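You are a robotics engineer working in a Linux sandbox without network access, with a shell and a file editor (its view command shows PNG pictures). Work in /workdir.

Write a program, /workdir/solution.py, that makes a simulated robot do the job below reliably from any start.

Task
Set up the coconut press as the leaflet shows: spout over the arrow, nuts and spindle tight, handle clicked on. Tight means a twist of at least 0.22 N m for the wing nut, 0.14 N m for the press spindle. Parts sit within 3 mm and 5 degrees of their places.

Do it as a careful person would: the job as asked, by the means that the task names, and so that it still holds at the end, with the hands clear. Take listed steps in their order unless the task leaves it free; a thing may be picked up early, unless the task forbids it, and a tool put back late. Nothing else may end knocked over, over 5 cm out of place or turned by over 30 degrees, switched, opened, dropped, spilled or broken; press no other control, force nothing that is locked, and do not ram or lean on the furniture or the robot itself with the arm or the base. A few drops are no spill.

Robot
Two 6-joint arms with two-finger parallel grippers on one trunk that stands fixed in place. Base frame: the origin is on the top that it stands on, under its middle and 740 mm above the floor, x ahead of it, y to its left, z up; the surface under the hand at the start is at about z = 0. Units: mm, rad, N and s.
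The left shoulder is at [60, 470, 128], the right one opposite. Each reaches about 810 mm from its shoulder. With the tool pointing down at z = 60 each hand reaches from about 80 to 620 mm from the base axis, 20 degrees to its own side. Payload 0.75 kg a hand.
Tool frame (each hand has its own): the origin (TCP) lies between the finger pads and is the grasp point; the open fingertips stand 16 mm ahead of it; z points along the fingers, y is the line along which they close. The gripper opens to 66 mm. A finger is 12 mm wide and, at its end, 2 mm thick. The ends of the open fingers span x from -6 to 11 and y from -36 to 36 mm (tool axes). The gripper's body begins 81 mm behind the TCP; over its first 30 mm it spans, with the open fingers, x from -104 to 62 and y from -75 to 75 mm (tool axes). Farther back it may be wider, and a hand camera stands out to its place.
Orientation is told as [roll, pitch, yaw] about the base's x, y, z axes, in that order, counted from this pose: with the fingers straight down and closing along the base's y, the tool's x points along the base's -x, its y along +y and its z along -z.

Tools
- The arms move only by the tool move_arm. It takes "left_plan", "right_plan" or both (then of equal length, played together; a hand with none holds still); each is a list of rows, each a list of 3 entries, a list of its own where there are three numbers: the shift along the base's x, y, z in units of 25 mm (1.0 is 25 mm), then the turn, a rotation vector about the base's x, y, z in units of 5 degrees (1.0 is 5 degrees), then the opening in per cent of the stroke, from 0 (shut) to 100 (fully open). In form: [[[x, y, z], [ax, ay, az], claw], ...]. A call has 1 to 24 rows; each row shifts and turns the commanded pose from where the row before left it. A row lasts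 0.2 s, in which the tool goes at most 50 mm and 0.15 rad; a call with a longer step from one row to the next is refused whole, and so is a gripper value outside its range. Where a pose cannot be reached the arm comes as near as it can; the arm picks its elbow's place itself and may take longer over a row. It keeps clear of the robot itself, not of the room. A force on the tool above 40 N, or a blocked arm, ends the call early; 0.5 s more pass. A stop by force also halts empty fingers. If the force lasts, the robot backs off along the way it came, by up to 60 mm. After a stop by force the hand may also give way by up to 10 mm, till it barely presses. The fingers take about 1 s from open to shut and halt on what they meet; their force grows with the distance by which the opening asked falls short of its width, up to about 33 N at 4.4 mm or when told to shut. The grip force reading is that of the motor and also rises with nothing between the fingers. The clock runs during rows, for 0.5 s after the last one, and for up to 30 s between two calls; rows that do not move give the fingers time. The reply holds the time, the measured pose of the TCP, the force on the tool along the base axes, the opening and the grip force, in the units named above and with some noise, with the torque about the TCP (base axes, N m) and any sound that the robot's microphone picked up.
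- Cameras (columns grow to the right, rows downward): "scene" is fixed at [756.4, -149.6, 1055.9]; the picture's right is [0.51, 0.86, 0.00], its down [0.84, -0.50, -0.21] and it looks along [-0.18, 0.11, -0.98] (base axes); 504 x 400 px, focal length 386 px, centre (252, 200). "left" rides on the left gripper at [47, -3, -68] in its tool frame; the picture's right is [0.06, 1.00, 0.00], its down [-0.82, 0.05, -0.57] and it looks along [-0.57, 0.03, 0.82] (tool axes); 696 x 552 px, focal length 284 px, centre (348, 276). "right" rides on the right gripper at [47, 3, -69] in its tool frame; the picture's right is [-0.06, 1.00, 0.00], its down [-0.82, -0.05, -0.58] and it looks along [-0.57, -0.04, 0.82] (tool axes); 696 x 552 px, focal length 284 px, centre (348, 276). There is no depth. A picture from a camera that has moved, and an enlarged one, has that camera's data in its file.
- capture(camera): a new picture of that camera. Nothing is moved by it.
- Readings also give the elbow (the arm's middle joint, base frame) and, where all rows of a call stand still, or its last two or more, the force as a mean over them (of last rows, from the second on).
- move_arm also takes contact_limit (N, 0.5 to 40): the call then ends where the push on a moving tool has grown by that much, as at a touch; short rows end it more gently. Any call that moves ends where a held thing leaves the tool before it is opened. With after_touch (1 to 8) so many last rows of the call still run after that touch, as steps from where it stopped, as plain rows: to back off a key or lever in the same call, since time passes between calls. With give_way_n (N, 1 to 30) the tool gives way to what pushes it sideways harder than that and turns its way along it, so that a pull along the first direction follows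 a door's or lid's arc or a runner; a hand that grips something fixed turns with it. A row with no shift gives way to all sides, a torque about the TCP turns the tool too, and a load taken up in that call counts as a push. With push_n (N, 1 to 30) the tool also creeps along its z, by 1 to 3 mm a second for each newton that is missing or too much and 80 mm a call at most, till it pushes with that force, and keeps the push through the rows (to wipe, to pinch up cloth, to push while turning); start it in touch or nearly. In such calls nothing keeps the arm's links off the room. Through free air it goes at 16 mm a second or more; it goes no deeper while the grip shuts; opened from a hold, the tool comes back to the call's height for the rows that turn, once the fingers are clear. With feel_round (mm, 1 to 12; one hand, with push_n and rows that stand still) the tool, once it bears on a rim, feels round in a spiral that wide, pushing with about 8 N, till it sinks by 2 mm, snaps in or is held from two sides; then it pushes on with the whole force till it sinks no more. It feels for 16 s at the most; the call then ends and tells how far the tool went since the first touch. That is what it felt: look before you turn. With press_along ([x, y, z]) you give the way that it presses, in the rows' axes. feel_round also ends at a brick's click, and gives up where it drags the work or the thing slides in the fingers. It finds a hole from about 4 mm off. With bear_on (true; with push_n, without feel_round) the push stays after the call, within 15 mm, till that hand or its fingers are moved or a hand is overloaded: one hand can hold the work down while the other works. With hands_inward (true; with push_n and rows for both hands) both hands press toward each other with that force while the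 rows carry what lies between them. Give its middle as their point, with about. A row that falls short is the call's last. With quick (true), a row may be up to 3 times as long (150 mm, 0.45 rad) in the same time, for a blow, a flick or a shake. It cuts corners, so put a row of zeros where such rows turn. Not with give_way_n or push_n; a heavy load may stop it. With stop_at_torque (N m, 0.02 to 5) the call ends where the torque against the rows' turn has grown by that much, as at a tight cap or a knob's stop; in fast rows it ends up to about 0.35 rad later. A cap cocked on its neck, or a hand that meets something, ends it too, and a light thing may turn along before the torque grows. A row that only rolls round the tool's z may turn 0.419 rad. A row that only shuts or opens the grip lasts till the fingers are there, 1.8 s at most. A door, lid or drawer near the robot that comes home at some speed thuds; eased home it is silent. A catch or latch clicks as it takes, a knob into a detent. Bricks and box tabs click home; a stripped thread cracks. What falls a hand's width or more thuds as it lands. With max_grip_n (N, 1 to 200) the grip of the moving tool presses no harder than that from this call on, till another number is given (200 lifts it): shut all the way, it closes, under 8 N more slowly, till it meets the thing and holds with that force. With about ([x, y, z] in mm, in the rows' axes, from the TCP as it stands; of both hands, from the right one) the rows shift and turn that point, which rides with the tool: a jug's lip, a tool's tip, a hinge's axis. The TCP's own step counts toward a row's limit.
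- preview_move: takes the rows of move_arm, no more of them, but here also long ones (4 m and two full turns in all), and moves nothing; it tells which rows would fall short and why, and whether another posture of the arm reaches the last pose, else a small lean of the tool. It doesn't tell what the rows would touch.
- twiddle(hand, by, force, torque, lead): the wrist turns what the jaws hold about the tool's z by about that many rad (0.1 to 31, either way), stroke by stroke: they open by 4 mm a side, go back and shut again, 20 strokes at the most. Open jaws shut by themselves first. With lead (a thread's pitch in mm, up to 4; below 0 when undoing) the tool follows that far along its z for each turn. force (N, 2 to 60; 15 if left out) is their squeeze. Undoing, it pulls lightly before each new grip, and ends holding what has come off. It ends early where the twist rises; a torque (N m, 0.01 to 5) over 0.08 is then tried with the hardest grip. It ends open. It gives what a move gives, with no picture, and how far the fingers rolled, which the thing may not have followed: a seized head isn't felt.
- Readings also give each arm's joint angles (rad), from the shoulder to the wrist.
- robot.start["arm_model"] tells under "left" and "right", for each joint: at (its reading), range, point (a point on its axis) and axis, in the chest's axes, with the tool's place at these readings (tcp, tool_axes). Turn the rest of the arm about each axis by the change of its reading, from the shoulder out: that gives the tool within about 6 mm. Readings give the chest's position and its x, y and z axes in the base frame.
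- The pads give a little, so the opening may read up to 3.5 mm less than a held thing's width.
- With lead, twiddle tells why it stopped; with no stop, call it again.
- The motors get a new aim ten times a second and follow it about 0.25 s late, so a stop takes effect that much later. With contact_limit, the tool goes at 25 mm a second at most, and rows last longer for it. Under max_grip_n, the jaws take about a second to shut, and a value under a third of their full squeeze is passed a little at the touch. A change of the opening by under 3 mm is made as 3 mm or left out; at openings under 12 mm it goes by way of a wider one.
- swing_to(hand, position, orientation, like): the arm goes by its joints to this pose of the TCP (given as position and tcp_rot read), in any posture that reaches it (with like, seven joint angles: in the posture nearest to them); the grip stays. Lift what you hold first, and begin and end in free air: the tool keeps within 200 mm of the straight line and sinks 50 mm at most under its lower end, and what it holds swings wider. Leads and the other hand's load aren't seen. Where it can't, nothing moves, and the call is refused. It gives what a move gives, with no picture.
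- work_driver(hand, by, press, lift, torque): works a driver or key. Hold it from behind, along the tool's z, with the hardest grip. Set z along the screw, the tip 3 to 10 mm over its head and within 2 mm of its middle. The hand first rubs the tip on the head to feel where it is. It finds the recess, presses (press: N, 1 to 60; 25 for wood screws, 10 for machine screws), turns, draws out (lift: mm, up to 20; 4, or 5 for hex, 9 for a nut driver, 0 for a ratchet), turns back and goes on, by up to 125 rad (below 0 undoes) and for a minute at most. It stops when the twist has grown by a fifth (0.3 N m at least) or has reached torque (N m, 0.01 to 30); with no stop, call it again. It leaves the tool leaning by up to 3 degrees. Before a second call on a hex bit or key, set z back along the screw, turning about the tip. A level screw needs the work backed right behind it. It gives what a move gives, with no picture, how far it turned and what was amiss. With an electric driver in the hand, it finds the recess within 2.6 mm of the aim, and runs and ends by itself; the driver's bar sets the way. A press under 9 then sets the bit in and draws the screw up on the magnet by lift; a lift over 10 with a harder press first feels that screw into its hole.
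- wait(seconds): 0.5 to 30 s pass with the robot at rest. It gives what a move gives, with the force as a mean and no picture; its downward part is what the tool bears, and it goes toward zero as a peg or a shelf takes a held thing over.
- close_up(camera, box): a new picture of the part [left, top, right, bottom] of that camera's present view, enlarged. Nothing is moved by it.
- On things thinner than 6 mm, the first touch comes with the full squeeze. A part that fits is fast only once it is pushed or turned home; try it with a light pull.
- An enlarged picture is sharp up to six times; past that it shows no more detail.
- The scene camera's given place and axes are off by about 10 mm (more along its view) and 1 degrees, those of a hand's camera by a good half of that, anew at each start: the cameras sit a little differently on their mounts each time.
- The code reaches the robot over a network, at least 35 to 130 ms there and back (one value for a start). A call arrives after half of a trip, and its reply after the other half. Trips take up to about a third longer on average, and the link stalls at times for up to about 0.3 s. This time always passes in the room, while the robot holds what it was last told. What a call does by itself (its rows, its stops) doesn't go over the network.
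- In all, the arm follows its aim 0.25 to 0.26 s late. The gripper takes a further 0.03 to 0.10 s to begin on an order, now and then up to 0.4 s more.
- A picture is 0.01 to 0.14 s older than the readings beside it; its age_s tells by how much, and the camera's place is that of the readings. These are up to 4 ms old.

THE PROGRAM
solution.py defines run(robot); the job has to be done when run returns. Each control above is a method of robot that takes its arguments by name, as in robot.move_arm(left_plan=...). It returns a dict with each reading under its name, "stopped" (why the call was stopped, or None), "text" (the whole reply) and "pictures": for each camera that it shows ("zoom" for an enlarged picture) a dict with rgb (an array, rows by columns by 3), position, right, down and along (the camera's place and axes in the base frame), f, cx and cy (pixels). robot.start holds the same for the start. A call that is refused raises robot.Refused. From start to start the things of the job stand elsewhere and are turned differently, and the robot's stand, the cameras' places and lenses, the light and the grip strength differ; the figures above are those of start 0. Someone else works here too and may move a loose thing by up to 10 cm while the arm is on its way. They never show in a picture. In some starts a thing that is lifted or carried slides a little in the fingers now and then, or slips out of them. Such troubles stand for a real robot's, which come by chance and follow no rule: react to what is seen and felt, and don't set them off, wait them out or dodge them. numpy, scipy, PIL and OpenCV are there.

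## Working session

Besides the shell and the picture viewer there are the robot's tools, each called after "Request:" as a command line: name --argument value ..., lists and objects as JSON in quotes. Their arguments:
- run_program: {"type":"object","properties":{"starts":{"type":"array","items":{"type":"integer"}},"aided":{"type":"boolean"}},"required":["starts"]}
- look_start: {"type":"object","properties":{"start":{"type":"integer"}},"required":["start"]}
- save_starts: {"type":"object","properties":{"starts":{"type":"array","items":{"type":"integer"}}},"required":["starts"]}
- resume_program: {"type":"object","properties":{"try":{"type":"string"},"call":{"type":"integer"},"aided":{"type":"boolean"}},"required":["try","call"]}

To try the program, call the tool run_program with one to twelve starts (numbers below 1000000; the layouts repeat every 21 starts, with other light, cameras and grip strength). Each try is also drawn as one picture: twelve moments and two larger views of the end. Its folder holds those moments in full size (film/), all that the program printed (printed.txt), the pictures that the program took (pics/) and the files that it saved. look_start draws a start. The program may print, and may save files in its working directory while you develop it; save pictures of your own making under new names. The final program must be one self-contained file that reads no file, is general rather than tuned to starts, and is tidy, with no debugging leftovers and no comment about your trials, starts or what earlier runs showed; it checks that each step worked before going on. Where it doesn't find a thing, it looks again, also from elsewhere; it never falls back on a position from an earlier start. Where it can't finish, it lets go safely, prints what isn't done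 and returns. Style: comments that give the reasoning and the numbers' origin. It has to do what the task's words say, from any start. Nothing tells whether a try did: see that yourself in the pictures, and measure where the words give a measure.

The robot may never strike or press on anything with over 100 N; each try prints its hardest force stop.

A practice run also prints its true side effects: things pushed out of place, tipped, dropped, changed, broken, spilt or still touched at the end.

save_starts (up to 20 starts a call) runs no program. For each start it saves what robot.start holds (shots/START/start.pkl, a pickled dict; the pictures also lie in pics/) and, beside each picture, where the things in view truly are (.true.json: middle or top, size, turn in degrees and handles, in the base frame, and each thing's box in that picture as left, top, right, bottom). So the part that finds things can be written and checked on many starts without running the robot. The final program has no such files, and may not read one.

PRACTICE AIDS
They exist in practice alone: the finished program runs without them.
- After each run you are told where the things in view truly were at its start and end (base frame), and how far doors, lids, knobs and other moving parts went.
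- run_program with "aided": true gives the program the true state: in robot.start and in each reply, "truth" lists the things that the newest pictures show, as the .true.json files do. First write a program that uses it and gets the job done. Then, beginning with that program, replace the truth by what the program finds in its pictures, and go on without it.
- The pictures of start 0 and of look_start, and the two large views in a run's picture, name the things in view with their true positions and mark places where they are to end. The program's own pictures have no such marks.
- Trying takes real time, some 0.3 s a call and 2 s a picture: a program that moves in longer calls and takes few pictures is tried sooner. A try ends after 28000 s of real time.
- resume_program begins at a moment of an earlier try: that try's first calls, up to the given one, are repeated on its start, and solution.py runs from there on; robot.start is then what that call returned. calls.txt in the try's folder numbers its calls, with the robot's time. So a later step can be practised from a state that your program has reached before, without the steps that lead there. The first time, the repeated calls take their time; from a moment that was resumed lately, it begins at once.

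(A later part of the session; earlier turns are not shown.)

```bash
cd /workdir; for d in runs/042_start{12,19,24}; do echo "=== $d"; grep -v '^\s*$' $d/printed.txt | cut -c1-190 | awk '/take pan/,/== 4plate/' | grep -v -E "sees|gap"; done; for d in runs/040_* runs/039_*; do echo $d; grep -h -E "SEATED plate|plate.*TRUE" $d/printed.txt | cut -c1-170; done
```

```text
=== runs/042_start12
[89] take pan right lean 10/0 at [ 571.  -217.1   10. ]
   [109] r tilt 1.4 yaw -0.9 off 2.8 h 150.2 xy [-2.2 -1. ] f [3.1 5.2 0.4]
   [113] r tilt 0.2 yaw -0.0 off 0.9 h 10.6 xy [-0.7 -0.5] f [ 0.1 -2.3 -1.7]
   [128] r tilt 0.6 yaw -0.3 off 1.4 h 0.7 xy [ 1.4 -0.6] f [-1.6 -1.9 -0.8]
   [132] r tilt 0.4 yaw -0.1 off 0.6 h 1.3 xy [ 0.6 -0.4] f [ 0.3  0.4 -1.2]
   [135] SEATED pan tilt 0.2 yaw -0.0 off 0.4 h -0.4 xy [ 0.5 -0. ] TRUE rel [14. -1. 31.] yaw 0.0 tilt 0
== 1pan done at call 135, sim 272s real 306s
[135] take basket right lean 20/0 at [ 480.3 -329.3   10. ]
   [151] r tilt 0.5 yaw 0.0 off 2.0 h 145.3 xy [-1.  -1.8] f [-3.4 -5.4 -4.5]
   [154] r tilt 0.1 yaw 0.0 off 0.4 h 12.4 xy [ 0.2 -0.5] f [ 1.2  2.2 -0.4]
   [165] r tilt 0.2 yaw 0.0 off 1.7 h 0.2 xy [ 1.7 -0.4] f [ 0.9  1.9 -0.3]
   [169] r tilt 0.5 yaw 0.0 off 1.1 h 0.4 xy [-0.2 -1.4] f [ 0.1  1.5 -0.5]
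   [172] SEATED basket tilt 0.2 yaw 0.0 off 1.5 h -0.3 xy [-0.2 -1.4] TRUE rel [ 1. -1. 57.] yaw 77.0 tilt 0
== 2basket done at call 172, sim 320s real 363s
[172] take bundle right lean 20/0 at [ 385.4 -325.5   -0. ]
   [187] r tilt 0.3 yaw 0.0 off 2.4 h 146.0 xy [-0.2 -2.6] f [ 1.3  2.6 -0.3]
   [190] r tilt 0.3 yaw 0.0 off 1.3 h 76.4 xy [ 0.9 -1.1] f [ 1.6  2.3 -0.2]
   [197] r tilt 0.8 yaw 0.0 off 0.5 h 41.2 xy [0.2 0.3] f [-0.5  0.9  1.3]
   [200] r tilt 1.1 yaw 0.0 off 0.3 h 36.7 xy [-0.4 -0.2] f [ 1.8  1.6 -1. ]
   [202] r tilt 0.5 yaw 0.0 off 1.2 h 38.4 xy [ 1.  -0.2] f [ 2.6  4.5 -1. ]
   [204] r tilt 0.8 yaw 0.0 off 0.9 h 37.4 xy [ 0.1 -0.8] f [ 2.1  4.3 -1.7]
   drag [ 4.4 -1. ] TRUE rel [-3.  0. 50.] yaw -89.0 tilt 0
   centred tilt 0.0 yaw 0.0 off 0.6 h -0.0 xy [0.3 0.5]  TRUE rel [ 0.  1. 50.] yaw -88.0 tilt 0
== 3bundle done at call 226, sim 388s real 441s
[226] take plate right lean 20/0 at [ 573.3 -356.9   10. ]
   [243] r tilt 1.9 yaw 0.0 off 4.2 h 92.8 xy [-0.2  4.6] f [-2.2 -6.5 -3.2]
   [246] r tilt 0.4 yaw 0.0 off 0.4 h 21.3 xy [0.3 0.3] f [ 1.5  2.9 -0.8]
   [261] r tilt 0.4 yaw 0.0 off 0.9 h -0.3 xy [-0.8  0.3] f [-1.1 -1.5 -0.3]
   [264] SEATED plate tilt 0.3 yaw 0.0 off 0.5 h -1.1 xy [-0.4  0.2] TRUE rel [-2. -2. 95.] yaw 59.0 tilt 0
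== 4plate done at call 264, sim 430s real 495s
=== runs/042_start19
[85] take pan right lean 30/0 at [ 644.  -167.7   10. ]
   to free place [ 300. -400.    0.]
   [102] r tilt 0.1 yaw -0.5 off 0.6 h 24.9 xy [ 0.2 -0.6] f [ 0.8  0.2 -0.4]
   [107] r tilt 0.6 yaw -0.9 off 0.9 h 5.1 xy [-0.9  0.6] f [-0.8 -1.6 -0.9]
   [111] r tilt 0.3 yaw 1.6 off 1.3 h 0.2 xy [ 1.1 -0.8] f [-0.2  0.8 -1.9]
[114] take pan right lean 10/0 at [ 302.2 -397.     0.2]
   [138] r tilt 1.6 yaw -0.2 off 3.5 h 142.2 xy [ 0.4 -3.1] f [ 0.4  0.7 -2.8]
   [141] r tilt 0.6 yaw -0.1 off 0.8 h 10.5 xy [-0.7 -0.2] f [-2.5 -4.  -0.8]
   [157] r tilt 0.9 yaw 0.1 off 1.6 h 0.8 xy [ 0.5 -1.6] f [1.8 2.1 0.5]
   [160] r tilt 0.5 yaw 0.5 off 0.2 h 0.0 xy [-0.1  0. ] f [-0.4 -0.6 -0.4]
   [163] SEATED pan tilt 0.3 yaw 0.8 off 1.3 h -0.1 xy [-0.5  1.2] TRUE rel [13.  0. 31.] yaw 1.0 tilt 0
== 1pan done at call 163, sim 304s real 338s
[163] take basket right lean 20/0 at [ 384.7 -296.1    7. ]
   [187] r tilt 0.3 yaw 0.0 off 2.6 h 145.1 xy [ 1.  -2.2] f [4.8 5.5 0.5]
   [190] r tilt 0.3 yaw 0.0 off 0.5 h 12.8 xy [-0.1 -0.6] f [-0.3 -0.4  0.4]
   [199] r tilt 0.3 yaw 0.0 off 0.2 h 0.7 xy [ 0.  -0.2] f [-1.  -1.6 -0.4]
   [202] SEATED basket tilt 0.3 yaw 0.0 off 0.3 h 0.4 xy [-0.4  0.2] TRUE rel [ 0. -1. 57.] yaw -205.0 tilt 0
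== 2basket done at call 202, sim 356s real 394s
[202] take bundle right lean 25/0 at [ 518.4 -181.1   10. ]
   [217] r tilt 0.4 yaw 0.0 off 0.7 h 148.7 xy [0.6 0.5] f [ 3.4  4.2 -0.6]
   [220] r tilt 0.4 yaw 0.0 off 1.2 h 77.4 xy [ 0.6 -0.9] f [0.5 2.8 0.5]
   [223] r tilt 0.5 yaw 0.0 off 1.0 h 39.5 xy [-0.9  0.8] f [-0.3  1.1  1.2]
   [229] r tilt 0.1 yaw 0.0 off 0.4 h 35.4 xy [-0.4  0.1] f [ 1.7  3.7 -0.6]
   drag [ 3.2 -0.7] TRUE rel [-3.  0. 50.] yaw -132.0 tilt 0
   centred tilt 0.0 yaw 0.0 off 0.7 h 0.1 xy [ 0.5 -0.5]  TRUE rel [ 1.  0. 50.] yaw -131.0 tilt 0
== 3bundle done at call 254, sim 427s real 474s
[254] take plate right lean 30/0 at [ 595.5 -311.    10. ]
   [273] r tilt 0.6 yaw 0.0 off 1.9 h 95.3 xy [ 0.1 -1.8] f [3.  6.7 0.8]
   [276] r tilt 0.7 yaw 0.0 off 0.5 h 23.6 xy [ 0.5 -0.5] f [0.7 1.2 0.8]
   [291] r tilt 0.1 yaw 0.0 off 0.4 h 0.3 xy [0.2 0.3] f [-1.9 -2.5 -2.4]
   [294] SEATED plate tilt 1.0 yaw 0.0 off 0.4 h -0.2 xy [0.1 0.1] TRUE rel [-2. -1. 95.] yaw -239.0 tilt 0
== 4plate done at call 294, sim 478s real 539s
=== runs/042_start24
[80] take pan right lean 10/5 at [ 601.6 -259.5   10. ]
   [99] r tilt 0.2 yaw -0.1 off 1.3 h 152.5 xy [ 0.6 -1.1] f [4.1 6.1 0.7]
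   [102] r tilt 0.4 yaw -0.0 off 0.8 h 12.5 xy [ 0.7 -0.4] f [-0.4 -0.3 -0.7]
   [116] r tilt 0.7 yaw -0.1 off 0.9 h 0.7 xy [ 0.3 -0.7] f [-0.2 -0.6 -1.3]
   [119] SEATED pan tilt 0.2 yaw -0.0 off 0.7 h -0.3 xy [ 0.3 -0.6] TRUE rel [15.  0. 31.] yaw 0.0 tilt 0
== 1pan done at call 119, sim 236s real 270s
[119] take basket right lean 15/0 at [ 395.7 -362.7   10. ]
   [134] r tilt 0.3 yaw 0.0 off 3.3 h 148.5 xy [ 0.5 -3.4] f [4.7 6.8 2.3]
   [137] r tilt 0.7 yaw 0.0 off 0.6 h 10.8 xy [-0.9  0.4] f [-1.4 -2.4 -0.5]
   [149] r tilt 1.0 yaw 0.0 off 1.6 h 7.4 xy [ 0.8 -0.8] f [ 0.   0.7 -1.5]
   [151] r tilt 0.1 yaw 0.0 off 1.6 h 12.3 xy [ 1.4 -0.9] f [ 3.4  5.6 -0.8]
   [163] r tilt 0.4 yaw 0.0 off 0.8 h 0.5 xy [0.6 0.1] f [ 0.5 -0.1 -1.5]
   [166] SEATED basket tilt 0.3 yaw 0.0 off 0.7 h -0.1 xy [0.6 0.1] TRUE rel [ 0.  1. 57.] yaw 54.0 tilt 0
== 2basket done at call 166, sim 293s real 339s
[166] take bundle right lean 20/0 at [ 411.2 -462.5    7. ]
   [185] r tilt 0.5 yaw 0.0 off 3.5 h 149.4 xy [ 1.  -3.6] f [4.5 7.2 1.6]
   [188] r tilt 0.2 yaw 0.0 off 0.7 h 76.4 xy [-0.2 -0.7] f [2.3 2.4 0.2]
   [191] r tilt 0.3 yaw 0.0 off 1.2 h 37.0 xy [-0.  -1.1] f [-0.4  0.3  0.2]
   [195] r tilt 1.1 yaw 0.0 off 1.0 h 34.8 xy [-0.2 -0.5] f [ 0.7 -0.5 -1.6]
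   drag [3.7 2.8] TRUE rel [-3. -2. 50.] yaw 88.0 tilt 0
   drag [3.  1.7] TRUE rel [-2.  0. 50.] yaw 88.0 tilt 0
   centred tilt 0.0 yaw 0.0 off 0.5 h -0.1 xy [0.5 0.2]  TRUE rel [ 0.  1. 50.] yaw 88.0 tilt 0
== 3bundle done at call 224, sim 374s real 423s
[224] take plate right lean 15/0 at [ 547.3 -424.6   10. ]
   [241] r tilt 1.5 yaw 0.0 off 3.1 h 93.7 xy [-3.  -1.5] f [ 0.5  0.1 -2.4]
   [246] r tilt 0.1 yaw 0.0 off 1.1 h 22.6 xy [-1.  -0.4] f [-0.2  0.5 -1.1]
   [265] r tilt 0.4 yaw 0.0 off 1.7 h 0.0 xy [-0.3 -1.7] f [1.7 3.  1. ]
   [269] r tilt 0.6 yaw 0.0 off 0.7 h -0.0 xy [-0.4  0.6] f [ 1.6  4.7 -1.2]
   [272] SEATED plate tilt 0.8 yaw 0.0 off 0.9 h -0.7 xy [-0.6  0.4] TRUE rel [-1. -2. 95.] yaw -26.0 tilt 0
== 4plate done at call 272, sim 424s real 487s
runs/040_start1
   [232] SEATED plate tilt 2.7 yaw 0.0 off 0.6 h -1.7 xy [-0.4  0. ] TRUE rel [ 0. -1. 95.] yaw -1.0 tilt 0
runs/040_start10
runs/040_start12
runs/040_start14
   [256] SEATED plate tilt 0.7 yaw 0.0 off 0.4 h -0.9 xy [-0.3 -0.3] TRUE rel [-1. -1. 95.] yaw -153.0 tilt 0
runs/040_start15
   [296] SEATED plate tilt 0.7 yaw 0.0 off 0.2 h -0.8 xy [ 0.  -0.2] TRUE rel [-1. -1. 95.] yaw -154.0 tilt 0
runs/040_start16
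   [308] SEATED plate tilt 0.7 yaw 0.0 off 0.4 h -0.6 xy [ 0.5 -0.1] TRUE rel [-1.  0. 95.] yaw -232.0 tilt 0
runs/040_start17
   [310] SEATED plate tilt 0.7 yaw 0.0 off 0.1 h -0.9 xy [ 0.  -0.1] TRUE rel [-2.  0. 95.] yaw -78.0 tilt 0
runs/040_start18
   [335] SEATED plate tilt 0.7 yaw 0.0 off 1.1 h 0.0 xy [ 1.2 -0.5] TRUE rel [-1.  1. 95.] yaw 4.0 tilt 0
runs/040_start19
   [428] SEATED plate tilt 1.0 yaw 0.0 off 0.3 h -0.7 xy [-0.2 -0.6] TRUE rel [-1.  0. 95.] yaw -239.0 tilt 0
runs/040_start21
   [228] SEATED plate tilt 0.7 yaw 0.0 off 0.7 h -0.5 xy [ 0.7 -0.1] TRUE rel [-1.  0. 95.] yaw -187.0 tilt 0
runs/040_start23
   [257] SEATED plate tilt 1.0 yaw 0.0 off 1.5 h -0.9 xy [ 1.3 -1.2] TRUE rel [-1.  1. 95.] yaw -131.0 tilt 0
runs/040_start26
   [280] SEATED plate tilt 0.5 yaw 0.0 off 0.7 h -0.9 xy [0.6 0.3] TRUE rel [-1.  0. 95.] yaw -57.0 tilt 0
runs/039_start6
```

```bash
cd /workdir; cat src/b_shapes.py | sed -n 1,220p
```

```text
# ---------------------------------------------------------------- shapes

class Shape:
    """The edges that a thing shows and the solids that it is made of, in its own frame."""

    def __init__(self):
        self.rings, self.lines, self.rods, self.tubes, self.hulls = [], [], [], [], []
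        self.skin = np.zeros((0, 3))

    def bounds(self):
        return self.skin.min(0), self.skin.max(0)

    def radius(self):
        return norm(self.skin[:, :2], axis=1).max()

    def ring(self, r, z, x=0., y=0., fillet=0.):
        self.rings.append((x, y, z, r, fillet))

    def path(self, *points):
        points = np.array(points, float)
        self.lines += zip(points, points[1:])

    def rectangle(self, x, y, z):
        self.path((x, y, z), (-x, y, z), (-x, -y, z), (x, -y, z), (x, y, z))

    def rod(self, a, b, r, outward=None):
        """A round bar, or with outward only that quarter of it which rounds off an edge."""
        self.rods.append((np.array(a, float), np.array(b, float), r, outward))

    def tube(self, r, z0, z1, bore=0., x=0., y=0.):
        self.tubes.append((x, y, r, bore, z0, z1))
        a = np.linspace(0, 2 * np.pi, max(6, int(r)), endpoint=False)
        for radius in np.arange(r, bore, -10.):
            for z in np.linspace(z0, z1, 2 + int((z1 - z0) / 8)) if radius == r else [z1]:
                self.skin = np.vstack([self.skin, np.c_[x + radius * np.cos(a), y + radius * np.sin(a), 0 * a + z]])

    def hull(self, corners):
        self.hulls.append(np.unique(ConvexHull(corners).equations.round(6), axis=0))
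        self.skin = np.vstack([self.skin, corners])

    def box(self, lo, hi, place=np.eye(4)):
        axes = [np.linspace(a, b, 2 + int((b - a) / 12)) for a, b in zip(lo, hi)]
        grid = np.stack(np.meshgrid(*axes), -1).reshape(-1, 3)
        outer = ((grid == lo) | (grid == hi))[:, :2].any(1) | (grid[:, 2] == hi[2])
        self.hull(apply(place, grid[outer]))

    def cylinder(self, r, z0, z1, bore=0., x=0., y=0., foot=True, top=True):
        self.tube(r, z0, z1, bore, x, y)
        self.rod((x, y, z0), (x, y, z1), r)
        if top:
            self.ring(r, z1, x, y)
        if foot:
            self.ring(r, z0, x, y)
        if bore:
            self.ring(bore, z1, x, y)

    def block(self, lo, hi, fillet=0.):
        """A box without its lower edges, which shadows mimic too well."""
        (x0, y0, z0), (x1, y1, z1) = np.add(lo, (fillet, fillet, 0)), np.subtract(hi, fillet)
        xs, ys = ((x0, -1), (x1, 1)), ((y0, -1), (y1, 1))
        edges = [((x0, y, z1), (x1, y, z1), (0, v, 1)) for y, v in ys]
        edges += [((x, y0, z1), (x, y1, z1), (u, 0, 1)) for x, u in xs]
        edges += [((x, y, z0), (x, y, z1), (u, v, 0)) for x, u in xs for y, v in ys]
        for a, b, outward in edges:
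            if fillet:
                self.rod(a, b, fillet, unit(outward))
            else:
                self.path(a, b)
        self.box(np.add(lo, .3 * fillet), np.subtract(hi, .3 * fillet))

    def outline(self, eye, step):
        """Points on the edges as seen from eye, about step apart, and their tangents."""
        points, tangents = [], []

        def straight(a, b):
            n = max(1, round(norm(b - a) / step))
            points.append(a + np.outer((np.arange(n) + .5) / n, b - a))
            tangents.append(np.tile(unit(b - a), (n, 1)))

        for x, y, z, r, fillet in self.rings:
            a = np.linspace(0, 2 * np.pi, max(6, round(2 * np.pi * r / step)), endpoint=False)
            out, tangent = np.c_[np.cos(a), np.sin(a), 0 * a], np.c_[-np.sin(a), np.cos(a), 0 * a]
            p = out * (r - fillet) + (x, y, z - fillet)
            if fillet:
                side = unit(np.cross(tangent, eye - p))
                p = p + fillet * side * np.sign((side * (out + UP)).sum(1))[:, None]
            points.append(p)
            tangents.append(tangent)
        for a, b in self.lines:
            straight(a, b)
        for a, b, r, outward in self.rods:
            axis = unit(b - a)
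            off = eye - a - axis * ((eye - a) @ axis)
            c = min(r / max(norm(off), 1e-6), 1.)
            across = np.sqrt(1 - c * c) * np.cross(axis, unit(off))
            for side in (c * unit(off) + across, c * unit(off) - across):
                if outward is None or side @ outward > .5:
                    straight(a + r * side, b + r * side)
        return np.vstack(points), np.vstack(tangents)

    def hides(self, P, eye, skin=.12):
        """Which of the points P lie behind one of the solids, each shrunk by skin."""
        d = eye - P
        d = np.where(np.abs(d) < 1e-9, 1e-9, d)
        hidden = np.zeros(len(P), bool)
        for planes in self.hulls:
            rate = d @ planes[:, :3].T + 1e-12
            t = -(P @ planes[:, :3].T + planes[:, 3] + skin) / rate
            hidden |= np.where(rate < 0, t, 0).max(1, initial=0) < np.where(rate > 0, t, 1).min(1, initial=1)
        a = (d[:, :2] ** 2).sum(1)
        for x, y, r, bore, z0, z1 in self.tubes:
            q = P[:, :2] - (x, y)
            mid = -(q * d[:, :2]).sum(1) / a
            miss = (q ** 2).sum(1) - a * mid ** 2
            outer, inner = (np.sqrt(np.maximum(s ** 2 - miss, 0) / a) for s in (r - skin, max(bore + skin, 0)))
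            t0, t1 = (z0 + skin - P[:, 2]) / d[:, 2], (z1 - skin - P[:, 2]) / d[:, 2]
            lo = np.maximum(np.maximum(np.minimum(t0, t1), mid - outer), 0)
            hi = np.minimum(np.minimum(np.maximum(t0, t1), mid + outer), 1)
            hidden |= (lo < hi) & ((lo < mid - inner) | (hi > mid + inner) | (bore == 0))
        return hidden

    def distance(self, P):
        """How far each of the points P is from the solids; near corners it comes out too small."""
        d = np.full(len(P), np.inf)
        for planes in self.hulls:
            d = np.minimum(d, (P @ planes[:, :3].T + planes[:, 3]).max(1))
        for x, y, r, bore, z0, z1 in self.tubes:
            radius = np.hypot(P[:, 0] - x, P[:, 1] - y)
            d = np.minimum(d, np.max([radius - r, bore - radius - 99 * (bore == 0), z0 - P[:, 2], P[:, 2] - z1], 0))
        return d


# The sizes were measured in close-ups. Each origin lies under the middle of the thing's foot.
POST_X = 72.      # the posts stand this far either side of the base's middle
BOARD_TOP, RACK_TOP, BASE_TOP = 10., 29., 18.
SPINDLE_SUNK = 24.  # it stands that deep in a hole of the rack
SHOULDER_Z = 133.  # the beam rests on the posts' shoulders
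STUD_TOP = 160.
BEAM_HIGH, BUNDLE_HIGH = 18., 55.
PAN_FLOOR = 3.5


def base_shape():
    s = Shape()
    s.block((-100, -70, 0), (100, 70, BASE_TOP), 4.8)
    s.cylinder(57, BASE_TOP, 22.8, bore=53)
    s.ring(53, BASE_TOP)
    for x in (-POST_X, POST_X):
        s.cylinder(11, BASE_TOP, 22.5, x=x, foot=False)
        s.cylinder(7.4, 22.5, SHOULDER_Z, x=x, foot=False)
        s.cylinder(3.8, SHOULDER_Z, 158.5, x=x, top=False)
        s.ring(2.8, STUD_TOP, x=x)
    return s


def pan_shape():
    """The spout points along -y, as does the arrow on the base."""
    s = Shape()
    s.cylinder(52, 0, 26, bore=49.35)
    s.tube(52, 0, PAN_FLOOR)
    s.rod((0, -52, 12.2), (0, -81, 12.2), 5.4)
    s.box((-3.6, -81, 8.6), (3.6, -52, 15.8))
    for a in np.arange(30, 360, 60) * DEG:
        s.cylinder(2.46, 4, 9, x=39.7 * np.cos(a), y=39.7 * np.sin(a), top=False)
    return s


def basket_shape():
    s = Shape()
    s.cylinder(36, 0, 70, bore=33)
    return s


def bundle_shape():
    s = Shape()
    s.cylinder(28, 8, 46.5, foot=False, top=False)
    s.tube(24, 0, 54)
    s.ring(28.4, 42)
    s.ring(28, 54.5, fillet=8.)
    return s


def plate_shape():
    s = Shape()
    s.cylinder(32, 1, 7, top=False, foot=False)
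    s.ring(32, 7.6, fillet=1.)
    s.cylinder(11.1, 7.6, 35, top=False)
    s.ring(11.1, 36, fillet=1.)
    return s


def beam_shape():
    s = Shape()
    s.block((-88, -15, 0), (88, 15, BEAM_HIGH))
    s.cylinder(14, BEAM_HIGH, 24, bore=8.4)
    for x in (-POST_X, POST_X):
        s.ring(4.4, BEAM_HIGH, x=x)
    return s


def nut_shape():
    s = Shape()
    s.cylinder(9, 0, 11, bore=4.3)
    for sign in (1, -1):
        wing = [(x * sign, z) for x, z in ((8.8, 2.5), (15, 5), (19, 12), (19, 22), (13, 22), (7, 11))]
        for y in (-2, 2):
            s.path(*[(x, y, z) for x, z in wing])
        for x, z in wing[3:5]:
            s.path((x, -2, z), (x, 2, z))
        s.hull([(x, y, z) for x, z in wing for y in (-2, 2)])
    return s


def spindle_shape():
    s = Shape()
    s.cylinder(6.9, 0, 33.4, top=False, foot=False)
    s.cylinder(8, 33.4, 56, top=False)
    s.cylinder(15.75, 56, 73, top=False)
```

```bash
cd /workdir; cat src/e_arm.py
```

```text
# ---------------------------------------------------------------- the arms

OPEN = 65.9
# How far each joint's aim has to lead before friction lets it move; from sweeps in small steps.
FRICTION = np.array([6.5, 14., 5., 3., 3., 7.]) * 1e-3
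# The joints' stiffness in N mm per rad; from how far the tool gives under a known push.
STIFFNESS = np.array([45., 265., 227., 10., 37., 10.]) * 1e3
# What the joint offsets don't explain of the tool's true pose; it changes along the way.
STRAY = spread(.2, .2, .7, .7)


def reading(reply, side):
    axes = Rotation.from_euler('xyz', reply[side + '_tcp_rot']).as_matrix() @ np.diag([-1., 1., -1.])
    return frame(axes, reply[side + '_position'])


class Camera(Body):
    def __init__(self, known, name, parent, place, covariance, picture):
        super().__init__(known, parent, place, covariance)
        self.name, self.nominal, self.wide = name, place, picture


class Arm:
    """Moves the true tool, as the filter knows it, against friction and sag."""

    def __init__(self, robot, side, known):
        self.robot, self.side, start = robot, side, robot.start
        self.stand = Body(known, None, np.eye(4), spread(.25, .25, 5., 4.))
        self.links = Linkage(known, self.stand, start['arm_model'][side], np.array(start['chest position']))
        self.tool = Body(known, self.links, np.eye(4), STRAY)
        picture = Picture(start['pictures'][side])
        self.camera = Camera(known, side, self.tool, inv(reading(start, side)) @ picture.read,
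                             spread(.4, .4, 4., 6.), picture)
        self.held, self.claw, self.sounds = None, 100., ''
        self.take_reply(start)
        self.sag = np.array([0., -.018, -.011, 0., -.002, 0.])  # a first guess, which every free move mends
        self.aim = self.links.q + self.sag

    def take_pose(self, T):
        step = numbers(inv(self.links.tool(self.links.q)) @ T)
        self.links.q = self.links.angles(T)
        way = norm(step[3:]) + 200 * norm(step[:3])
        if way > .5:
            keep = np.exp(-way / 250)
            self.tool.place = motion(keep * numbers(self.tool.place))
            # The second term is the step of the joints' encoders.
            self.tool.loosen((1 - keep ** 2) * STRAY + spread(.04, .04, .25, .25), keep)

    def take_reply(self, reply):
        self.take_pose(reading(reply, self.side))
        self.gap, self.force = reply[self.side + '_finger_gap'], np.array(reply[self.side + '_ft_force'])
        self.twist = -np.array(reply[self.side + '_torque']) @ self.links.tool(self.links.q)[:3, 2]
        self.stopped = reply.get('stopped')
        self.sounds += str(reply.get('heard', ''))

    def pose(self):
        return self.tool.pose()

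    def angles(self, T):
        """The readings at which the true tool stands at T."""
        return self.links.angles(inv(self.stand.pose()) @ T @ inv(self.tool.place)) - self.links.offsets

    def pose_at(self, q):
        return self.stand.pose() @ self.links.tool(q + self.links.offsets) @ self.tool.place

    def carrying(self, T):
        """The tool's pose that brings the held thing to T."""
        return T @ inv(self.held.place)

    def slack(self, q):
        """The least that any joint has left, in rad, to its limit, a straight elbow or a straight wrist."""
        low, high = self.links.limits.T
        return min((q - low).min(), (high - q).min(), q[2] - .2, q[4] - .25)

    def raised(self, T, z):
        """The pose T lifted to at least the height z, and drawn toward the shoulder till it is in reach."""
        T = shift(z=max(z - T[2, 3], 0)) @ T
        wrist = apply(T, (0, 0, -self.links.lengths[2])) - apply(self.stand.pose(), self.links.shoulder)
        over = norm(wrist[:2]) - np.sqrt(max((self.links.lengths[:2].sum() - 10) ** 2 - wrist[2] ** 2, 0))
        return shift(*-unit(wrist[:2]) * max(over, 0)) @ T

    def rows(self, aims):
        rows = []
        for aim in aims:
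            A, B = self.links.tool(self.aim), self.links.tool(aim)
            turn = A[:3, :3] @ numbers(inv(A) @ B)[:3]
            rows.append([((B - A)[:3, 3] / 25).tolist(), (turn / (5 * DEG)).tolist(), self.claw])
            self.aim = aim
        return rows

    def dense(self, aims, pace):
        """The aims with more between them, so that no row is longer than pace mm or 0.14 rad."""
        dense = []
        for a, b in zip([self.aim, *aims], aims):
            n = 1
            while True:
                path = np.linspace(a, b, n + 1)
                tools = [self.links.tool(q) for q in path]
                steps = np.array([numbers(inv(A) @ B) for A, B in zip(tools, tools[1:])])
                over = max(norm(steps[:, 3:], axis=1).max() / pace, norm(steps[:, :3], axis=1).max() / .14)
                if over <= 1:
                    break
                n = max(n + 1, int(n * over))
            dense += list(path[1:])
        return dense

    def play(self, aims, pace=30., **options):
        return self.send(self.dense(aims, pace), **options)

    def send(self, aims, **options):
        """Sends a row for each aim. True if all of them ran."""
        for k in range(0, len(aims), 24):
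            reply = self.robot.move_arm(**{self.side + '_plan': self.rows(aims[k:k + 24])}, **options)
            self.take_reply(reply)
            if self.stopped or 'out of reach' in reply['text'] or 'push_n' in options:
                self.anchor()
            if self.stopped:
                return False
        return True

    def lead(self, path):
        """The aims that make the joints follow a path of readings."""
        path = np.array(path)
        rate = np.diff(path, axis=0, prepend=[self.links.q]) * len(path)
        return path + self.sag + FRICTION * np.clip(rate / .002, -1, 1)

    def give(self, force):
        """How far the aims have to lie beyond the readings for the tool to press with this force."""
        return self.links.twists().T @ np.r_[np.cross(self.pose()[:3, 3], force), force] / STIFFNESS

    def follow(self, path, pace=30., free=True):
        """Goes through a path of readings. In free air the miss at the end mends the sag."""
        aims = self.lead(path)
        if not self.play(aims, pace):
            raise Trouble(f'the {self.side} arm was {self.stopped}')
        if free:
            driven = np.abs(aims[-1] - path[-1] - self.sag) > .9 * FRICTION
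            self.sag += driven * np.clip(.7 * (path[-1] - self.links.q), -.02, .02)

    def straight(self, goal, start=None):
        start = self.pose() if start is None else start
        step = numbers(inv(start) @ goal)
        n = 1 + int(max(norm(step[3:]) / 15, norm(step[:3]) / .1))
        return [self.angles(between(start, goal, k / n)) for k in range(1, n + 1)]

    def line(self, goal, pace=15., free=True):
        self.follow(self.straight(goal), pace, free)

    def settle(self, goal, body=None, within=(1., 1.5, 1., 2.), tries=8):
        """Brings the tool, or a body that it holds, to the goal. within: tilt, yaw (deg), level, height (mm).

        A joint that moves lands about 0.002 rad off, so each step moves only those joints that
        gain more than that; for the last millimetre these are mostly the wrist's.
        """
        body, scale = body or self.tool, np.sqrt(np.diag(spread(*within)))
        for attempt in range(tries + 1):
            at = body.pose()
            miss = np.r_[at[:3, :3] @ numbers(inv(at) @ goal)[:3], (goal - at)[:3, 3]] / scale
            worst = max(norm(miss[:2]), abs(miss[2]), norm(miss[3:5]), abs(miss[5]))
            if worst <= 1 or attempt == tries:
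                return worst <= 1
            J = adjoint(shift(*-at[:3, 3])) @ self.links.twists() / scale[:, None]
            steps = []
            for choice in range(1, 64):
                moving = (choice >> np.arange(6)) % 2
                step = np.linalg.lstsq(J * moving, miss, rcond=None)[0] * moving
                steps.append((norm(J @ step - miss) ** 2 + norm(J * moving * .002) ** 2, step))
            step = min(steps, key=lambda s: s[0])[1]
            self.follow([self.links.q + step / max(np.abs(step).max() / .15, 1)])

    def anchor(self):
        """Aims at where the arm stands. Rows only add to the aim, and a stop leaves it unknown."""
        self.aim = self.links.q + self.sag
        T = self.links.tool(self.aim)
        orientation = Rotation.from_matrix(T[:3, :3] @ np.diag([-1., 1., -1.])).as_euler('xyz')
        try:
            reply = self.robot.swing_to(hand=self.side, position=T[:3, 3].tolist(), orientation=orientation.tolist())
            self.take_reply(reply | {'stopped': self.stopped})
        except self.robot.Refused:
            self.aim = self.links.q.copy()  # what the robot says it aims at after a stop

    def press(self, force, rows, **options):
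        """Has the robot press straight down for so many rows."""
        self.send([self.aim] * rows, push_n=force, press_along=[0, 0, -1], **options)

    def drag(self, T, way):
        """Comes down to touch at T and moves on by way. With the aim 5 mm too low, it presses with about 3 N."""
        self.line(shift(z=8) @ T, 8.)
        self.settle(shift(z=4) @ T, within=(2., 3., 2., 1.5))
        self.line(shift(z=-5) @ T, 3., free=False)
        goal, lead = self.pose()[:3, 3] + way, np.zeros(3)
        for _ in range(16):
            miss = (goal - self.pose()[:3, 3]) * (1, 1, 0)
            if miss @ way < 0:
                break
            lead += .6 * miss + .7 * unit(way)
            self.line(shift(*lead - 5 * UP) @ T, 3., free=False)
        self.relax()

    def rolled(self, angle, step=.4):
        """The aims that turn the last joint alone, by step for each row."""
        return list(self.aim + np.outer(np.linspace(0, angle, 2 + int(abs(angle) / step))[1:], np.eye(6)[5]))

    def roll(self, angle, step=.4, **options):
        return self.send(self.rolled(angle, step), **options)

    def relax(self):
        """Takes the load off the tool, so that it doesn't spring when the fingers open."""
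        self.play([self.links.q + self.sag])

    def grip(self, gap, then=(), **options):
        """Opens or shuts the fingers, and then goes through these aims."""
        self.claw = float(np.clip(100 * gap / OPEN, 0, 100))
        self.send([self.aim, *then], **options)

    def solids(self, q=None, gap=None):
        """The fingers, the hand and the two links with their poses."""
        q = self.links.q if q is None else q
        frames = [self.stand.pose() @ F for F in self.links.frames(q + self.links.offsets)]
        fingers, T = finger_shape(round(self.gap if gap is None else gap, 1)), frames[-1] @ self.tool.place
        return [(fingers, T), (HAND, T), (LINK, frames[1]), (LINK, frames[2])]


def pointing(yaw, lean=0.):
    """A tool pose at the origin: fingers down and turned by yaw, their tips leaning ahead by lean.

    The lean is about the line along which they close, so the pads stay upright; the hand's
    camera is on the low side.
    """
    return spin(2, yaw) @ spin(1, np.pi - lean)
```

```bash
cd /workdir; cat dev/hook.py; cat dev/off.py; ls runs/042_start12 | head -80 | tr '\n' ' '; ls dev
```

```text
# ======== development hooks
import pickle, os, time, base64, zlib, traceback
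np.set_printoptions(precision=1,suppress=True,linewidth=200)
NAMES=dict(base='coconut press base',leaflet='coconut press leaflet',board='press parts board',rack='press parts rack',pan='drip pan',basket='pierced basket',plate='pressing plate',bundle='grated coconut bundle',beam='cross beam',handle='red press handle',spindle='press spindle'); NAMES['wing nut']='wing nut'
OFF=dict(pan=(0,-14.5,13),leaflet=(0,96.5,133),base=(0,0,80),board=(0,0,5),rack=(0,0,14.5),basket=(0,0,35),plate=(0,0,18),bundle=(0,0,27.5),beam=(0,0,12),handle=(0,0,8),spindle=(0,0,44)); OFF['wing nut']=(0,0,11)
class Proxy:
    def __init__(s,r,n=0): s.r=r; s.n=n; s.start=r.start; s.Refused=r.Refused; s.truth=r.start.get('truth'); s.trace=open('trace.txt','w')
    def __getattr__(s,name):
        def call(**kw):
            o=getattr(s.r,name)(**kw); s.n+=1
            if 'left_position' in o: s.last=o
            if o.get('truth'): s.truth=o['truth']
            if o.get('stopped'): print(f'   [{s.n}] STOPPED',o['stopped'][:170])
            if 'out of reach' in o.get('text',''): print(f'   [{s.n}] OUT OF REACH')
            t=o.get('text','')
            for line in t.split('\n'):
                if 'sound' in line.lower() or 'heard' in line.lower() or 'microphone' in line.lower(): print(f'   [{s.n}]',line[:160])
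            if name=='move_arm':
                for h in('left','right'):
                    if h+'_plan' in kw: s.trace.write(f"{s.n} {h} rows {len(kw[h+'_plan'])} p {np.array(o[h+'_position'])} f {np.array(o[h+'_ft_force'])} tq {o[h+'_torque']} gap {o[h+'_finger_gap']} {o[h+'_finger_force']}\n")
                s.trace.flush()
            return o
        return call
def terr(job,thing):
    l=[t for t in job.robot.truth or [] if t['name']==NAMES[thing.name]]
    if not l: return ''
    c=apply(thing.pose(),OFF[thing.name]); t=min(l,key=lambda t:norm(c-t['centre']))
    return f" err {c-t['centre']} yaw {wrap(yaw_of(thing.pose())-t['yaw']*DEG,thing.period)/DEG if thing.period else 0:.1f} tilt {tilt_of(thing.pose())/DEG:.1f}/{t['tilt']}"
def dump(job,name):
    M=job.known.members; ix=lambda m:None if m is None else [k for k,x in enumerate(M) if x is m][0]
    D=dict(n=job.robot.n,start=job.start0,cov=job.known.covariance,members=[dict(parent=ix(m.parent),**{k:v for k,v in vars(m).items() if k not in('known','parent','shape','wide','slot','seat')}) for m in M],
           arms=[dict(held=ix(a.held),**{k:v for k,v in vars(a).items() if k in('claw','sag','aim','gap','force','twist','sounds')}) for a in job.arms],extra={k:v for k,v in vars(job).items() if isinstance(v,(int,float,str,np.ndarray))})
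    pickle.dump(D,open(f'ck_{name}.pkl','wb')); print(f"== {name} done at call {job.robot.n}, sim {job.robot.last['time']:.0f}s real {time.time()-T0:.0f}s",flush=True)
def load(robot,D):
    class R: start=D['start']
    job=Job(R); job.start0=D['start']; job.robot=Proxy(robot,globals().get('AT') or D['n']); M=job.known.members; job.known.covariance=D['cov']
    for m,d in zip(M,D['members']):
        vars(m).update(d); m.parent=None if d['parent'] is None else M[d['parent']]
    for a,d in zip(job.arms,D['arms']):
        vars(a).update(d); a.held=None if d['held'] is None else M[d['held']]; a.robot=job.robot
    vars(job).update(D['extra'])
    if hasattr(job,'arrow'):
        for t,s in job.seats(job.arrow): t.seat=s
    return job
_shoot=Bench.shoot
def shoot(self,camera,*a,**k):
    p=_shoot(self,camera,*a,**k); p.n=self.robot.n; p.im=p.rgb[:,:,::-1].copy()
    if KEEP:
        M=self.known.members
        pickle.dump(dict(rgb=cv2.imencode('.png',p.rgb)[1],f=p.f,centre=p.centre,read=p.read,cam=camera.name,campose=camera.pose(),things=[(t.name,t.found,t.pose(),self.known.doubt(t,camera)) for t in self.things],arms=[(x.pose(),x.gap,x.links.q) for x in self.arms],truth=self.robot.truth),open(f'p{p.n:04d}.pkl','wb'))
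    return p
Bench.shoot=shoot
def _dots(im,uv,col):
    for u in uv: cv2.circle(im,(int(round(u[0]*16)),int(round(u[1]*16))),14,col,-1,cv2.LINE_AA,4)
_find=Matcher.find
def find(self,*a,**k):
    global LAST; LAST=_find(self,*a,**k); return LAST
Matcher.find=find
_observe=Bench.observe
def observe(self,camera,picture,thing,*a,**k):
    ex=inv(camera.pose())@thing.pose(); m=self.matcher(camera,picture,thing)
    ok=_observe(self,camera,picture,thing,*a,**k); x=numbers(inv(ex)@LAST[1]); uv=m.visible(LAST[1],7)[1]
    if not(ok and LAST[0]>.55 and norm(x[3:])<1.5 and not VERBOSE): print(f'   [{picture.n}] {camera.name} sees {thing.name} {LAST[0]:.2f} n{len(uv)} {"" if ok else "NO "}moved {x[:3]/DEG} {x[3:]}'+terr(self,thing))
    _dots(picture.im,uv,(0,255,0) if ok else (0,0,255)); cv2.imwrite(f'o{picture.n:04d}.jpg',picture.im); return ok
Bench.observe=observe
_search=Bench.search
def search(self,thing,*a,**k):
    ok=_search(self,thing,*a,**k)
    if not ok or VERBOSE: print('   search',thing.name,ok,thing.pose()[:3,3],terr(self,thing) if ok else '')
    return ok
Bench.search=search
def wrap_method(cls,name,before=None,after=None):
    f=getattr(cls,name)
    def g(self,*a,**k):
        if before: before(self,*a,**k)
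        r=f(self,*a,**k)
        if after: after(self,r,*a,**k)
        return r
    setattr(cls,name,g)
SEAT=None
def fm(seat,t): return 'tilt %.1f yaw %.1f off %.1f h %.1f'%seat.miss(t)+f' xy {(inv(seat.pose())@t.pose())[:2,3]}'
def tmiss(j,t):
    l=[x for x in j.robot.truth or [] if x['name']==NAMES[t.name]]; b=[x for x in j.robot.truth or [] if x['name']==NAMES['base']]
    if not l or not b: return ''
    x=min(l,key=lambda x:norm(t.pose()[:3,3]-x['centre'])); return f" TRUE rel {np.subtract(x['centre'],b[0]['centre'])+(0,0,80)} yaw {x['yaw']-b[0]['yaw']} tilt {x['tilt']}"
def _lower(j,arm,seat):
    global SEAT; SEAT=seat
    if not seat.marks: print('   to free place',seat.pose()[:3,3])
wrap_method(Handler,'lower',_lower)
def _take(j,t,arm,G):
    global SEAT; SEAT=None; print(f'[{j.robot.n}] take {t.name} {arm.side} lean {np.arcsin(-G[2,0])/DEG:.0f}/{np.arcsin(G[2,1])/DEG:.0f} at {t.pose()[:3,3]}')
wrap_method(Handler,'take',_take,lambda j,r,t,arm,G:print('   gap',arm.gap,j.robot.last[arm.side+'_finger_force']))
wrap_method(Handler,'see_held',None,lambda j,r,arm,eye,*a,**k:SEAT and print(f'   [{j.robot.n}] {eye.side[0]} {fm(SEAT,arm.held)} f {arm.force}'))
wrap_method(Job,'see_seated',None,lambda j,r,cam,t,*d:print(f'   [{j.robot.n}] SEATED {t.name} {fm(t.seat,t)}{tmiss(j,t)}'))
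wrap_method(Job,'tighten',lambda j,arm,t,th,drag:print(f'   [{j.robot.n}] tighten drag {drag:.2f}:',end=''),lambda j,r,arm,*a:print(f' -> {r} lean {180-tilt_of(arm.pose())/DEG:.0f}'))
wrap_method(Arm,'roll',None,lambda a,r,angle,*x,**k:print(f' {a.twist:.2f}/{a.gap}',end='') if angle==.05 else (not r or VERBOSE) and print(f'   stroke {r} q5 {a.links.q[5]:.2f} twist {a.twist:.2f} gap {a.gap}'))
wrap_method(Arm,'press',None,lambda a,r,F,*x,**k:print(f'   [{a.robot.n}] pressed {F} {k}'))
wrap_method(Looker,'find',lambda j,t:print(f'[{j.robot.n}] find {t.name}'),lambda j,r,t:print('   found',t.pose()[:3,3],terr(j,t)))
wrap_method(Handler,'recover',lambda j:print(f'[{j.robot.n}] recover'))
wrap_method(Job,'fetch_base',lambda j:print(f'[{j.robot.n}] fetch_base'),lambda j,r:print('   base at',j.base.pose()[:3,3],terr(j,j.base)))
_arrow=Looker.arrow_turn
def arrow_turn(j): j.arrow=float(_arrow(j)); return j.arrow
Looker.arrow_turn=arrow_turn
wrap_method(Arm,'drag',lambda a,T,way:print(f'   drag {way[:2]}'+tmiss(JOB,JOB.bundle)))
wrap_method(Job,'centre',None,lambda j,r,t:print('   centred',fm(t.seat,t),tmiss(j,t)))
def standard(job,upto=99):
    if CK:
        for a in job.arms:
            if not a.held: a.anchor()
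    if not hasattr(job,'arrow'):
        job.prepare(); job.done=0; print('arrow',job.arrow); dump(job,'0prep')
    for k,(thing,seat) in enumerate(job.seats(job.arrow)):
        if k<job.done or k>=upto: continue
        job.persist(job.mount,thing); job.done=k+1; dump(job,f"{k+1}{thing.name.split()[-1]}")
    if upto>=9: job.persist(job.check); print('ALL DONE')
script=standard
KEEP=True; VERBOSE=False; CK=None; T0=time.time()
def run(robot):
    if CK: job=load(robot,pickle.loads(zlib.decompress(base64.b64decode(CK))))
    else:
        job=Job(Proxy(robot)); job.start0={k:v for k,v in robot.start.items() if k!='truth'}
        job.start0['pictures']={c:{**p,'rgb':np.zeros_like(p['rgb'])} for c,p in robot.start['pictures'].items()}
    global JOB; JOB=job
    try: script(job)
    except Exception:
        traceback.print_exc(file=__import__('sys').stdout); dump(job,'fail')
    print(' '*4000)
import sys,pickle,glob,json,time; sys.path.insert(0,"/workdir")
from solution import *
np.set_printoptions(precision=1,suppress=True,linewidth=200)
SH=dict(base=base_shape(),leaflet=leaflet_shape(),board=slab_shape(10),rack=slab_shape(29),pan=pan_shape(),basket=basket_shape(),plate=plate_shape(),bundle=bundle_shape(),beam=beam_shape(),handle=handle_shape(),spindle=spindle_shape()); SH['wing nut']=nut_shape()
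def load(run,n):
    D=pickle.load(open(f'/workdir/runs/{run}/p{n:04d}.pkl','rb')); R=D['read']
    D['pic']=Picture(dict(rgb=cv2.imdecode(D['rgb'],1),f=D['f'],cx=D['centre'][0]+.5,cy=D['centre'][1]+.5,right=R[:3,0],down=R[:3,1],along=R[:3,2],position=R[:3,3]))
    D['th']={t[0]:t[2] for t in D['things']}; D['tr']={t['name']:np.array(t['centre']) for t in D['truth'] or []}
    return D
def matcher(D,name,shape=None):
    view=inv(D['campose']); sc=[(SH[t[0]],view@t[2],0.) for t in D['things'] if t[1] and t[0]!=name]
    if D['cam']!='scene':
        T,gap,q=D['arms'][D['cam']=='right']; sc.append((finger_shape(round(gap,1)),view@T,-.7))
    return Matcher(D['pic'],shape or SH[name],sc)
def draw(D,m,T,f):
    im=D['pic'].rgb[:,:,::-1].copy()
    for u in m.visible(T,7)[1]: cv2.circle(im,(int(round(u[0]*16)),int(round(u[1]*16))),14,(0,255,0),-1,cv2.LINE_AA,4)
    cv2.imwrite(f,im)
class R: pass
calls.txt ck_0prep.pkl ck_1pan.pkl ck_2basket.pkl ck_3bundle.pkl ck_4plate.pkl ck_5beam.pkl ck_6nut.pkl ck_7nut.pkl ck_8spindle.pkl ck_9handle.pkl film film.png o0015.jpg o0019.jpg o0024.jpg o0031.jpg o0036.jpg o0040.jpg o0052.jpg o0054.jpg o0077.jpg o0078.jpg o0085.jpg o0089.jpg o0097.jpg o0099.jpg o0104.jpg o0109.jpg o0113.jpg o0128.jpg o0132.jpg o0135.jpg o0140.jpg o0142.jpg o0148.jpg o0151.jpg o0154.jpg o0165.jpg o0169.jpg o0172.jpg o0177.jpg o0179.jpg o0183.jpg o0187.jpg o0190.jpg o0197.jpg o0200.jpg o0202.jpg o0204.jpg o0209.jpg o0226.jpg o0230.jpg o0235.jpg o0240.jpg o0243.jpg o0246.jpg o0261.jpg o0264.jpg o0271.jpg o0275.jpg o0279.jpg o0283.jpg o0291.jpg o0292.jpg o0303.jpg o0304.jpg o0307.jpg o0315.jpg o0317.jpg o0322.jpg o0326.jpg o0329.jpg o0339.jpg o0342.jpg o0349.jpg o0356.jpg o0370.jpg o0387.jpg o0402.jpg bench.py
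bench_make.py
cal1.pkl
cal1.py
cal2.py
ck.py
collect.py
ed.py
fing.pkl
fing.py
g1.py
g2.py
g3.py
geo.py
hook.py
lib0.py
m1.py
m2.py
m3.py
off.py
p1.py
p2.py
p3.py
parts.py
plot.py
r0.py
r1.py
r10.py
r11.py
r12.py
r13.py
r2.py
r3.py
r4.py
r5.py
r6.py
r7.py
r8.py
r9.py
s1.py
s2.py
s3.py
t1.py
t2.py
t3.py
t4.py
t5.py
t6.py
t_turn.py
t_turn2.py
vis.py
```

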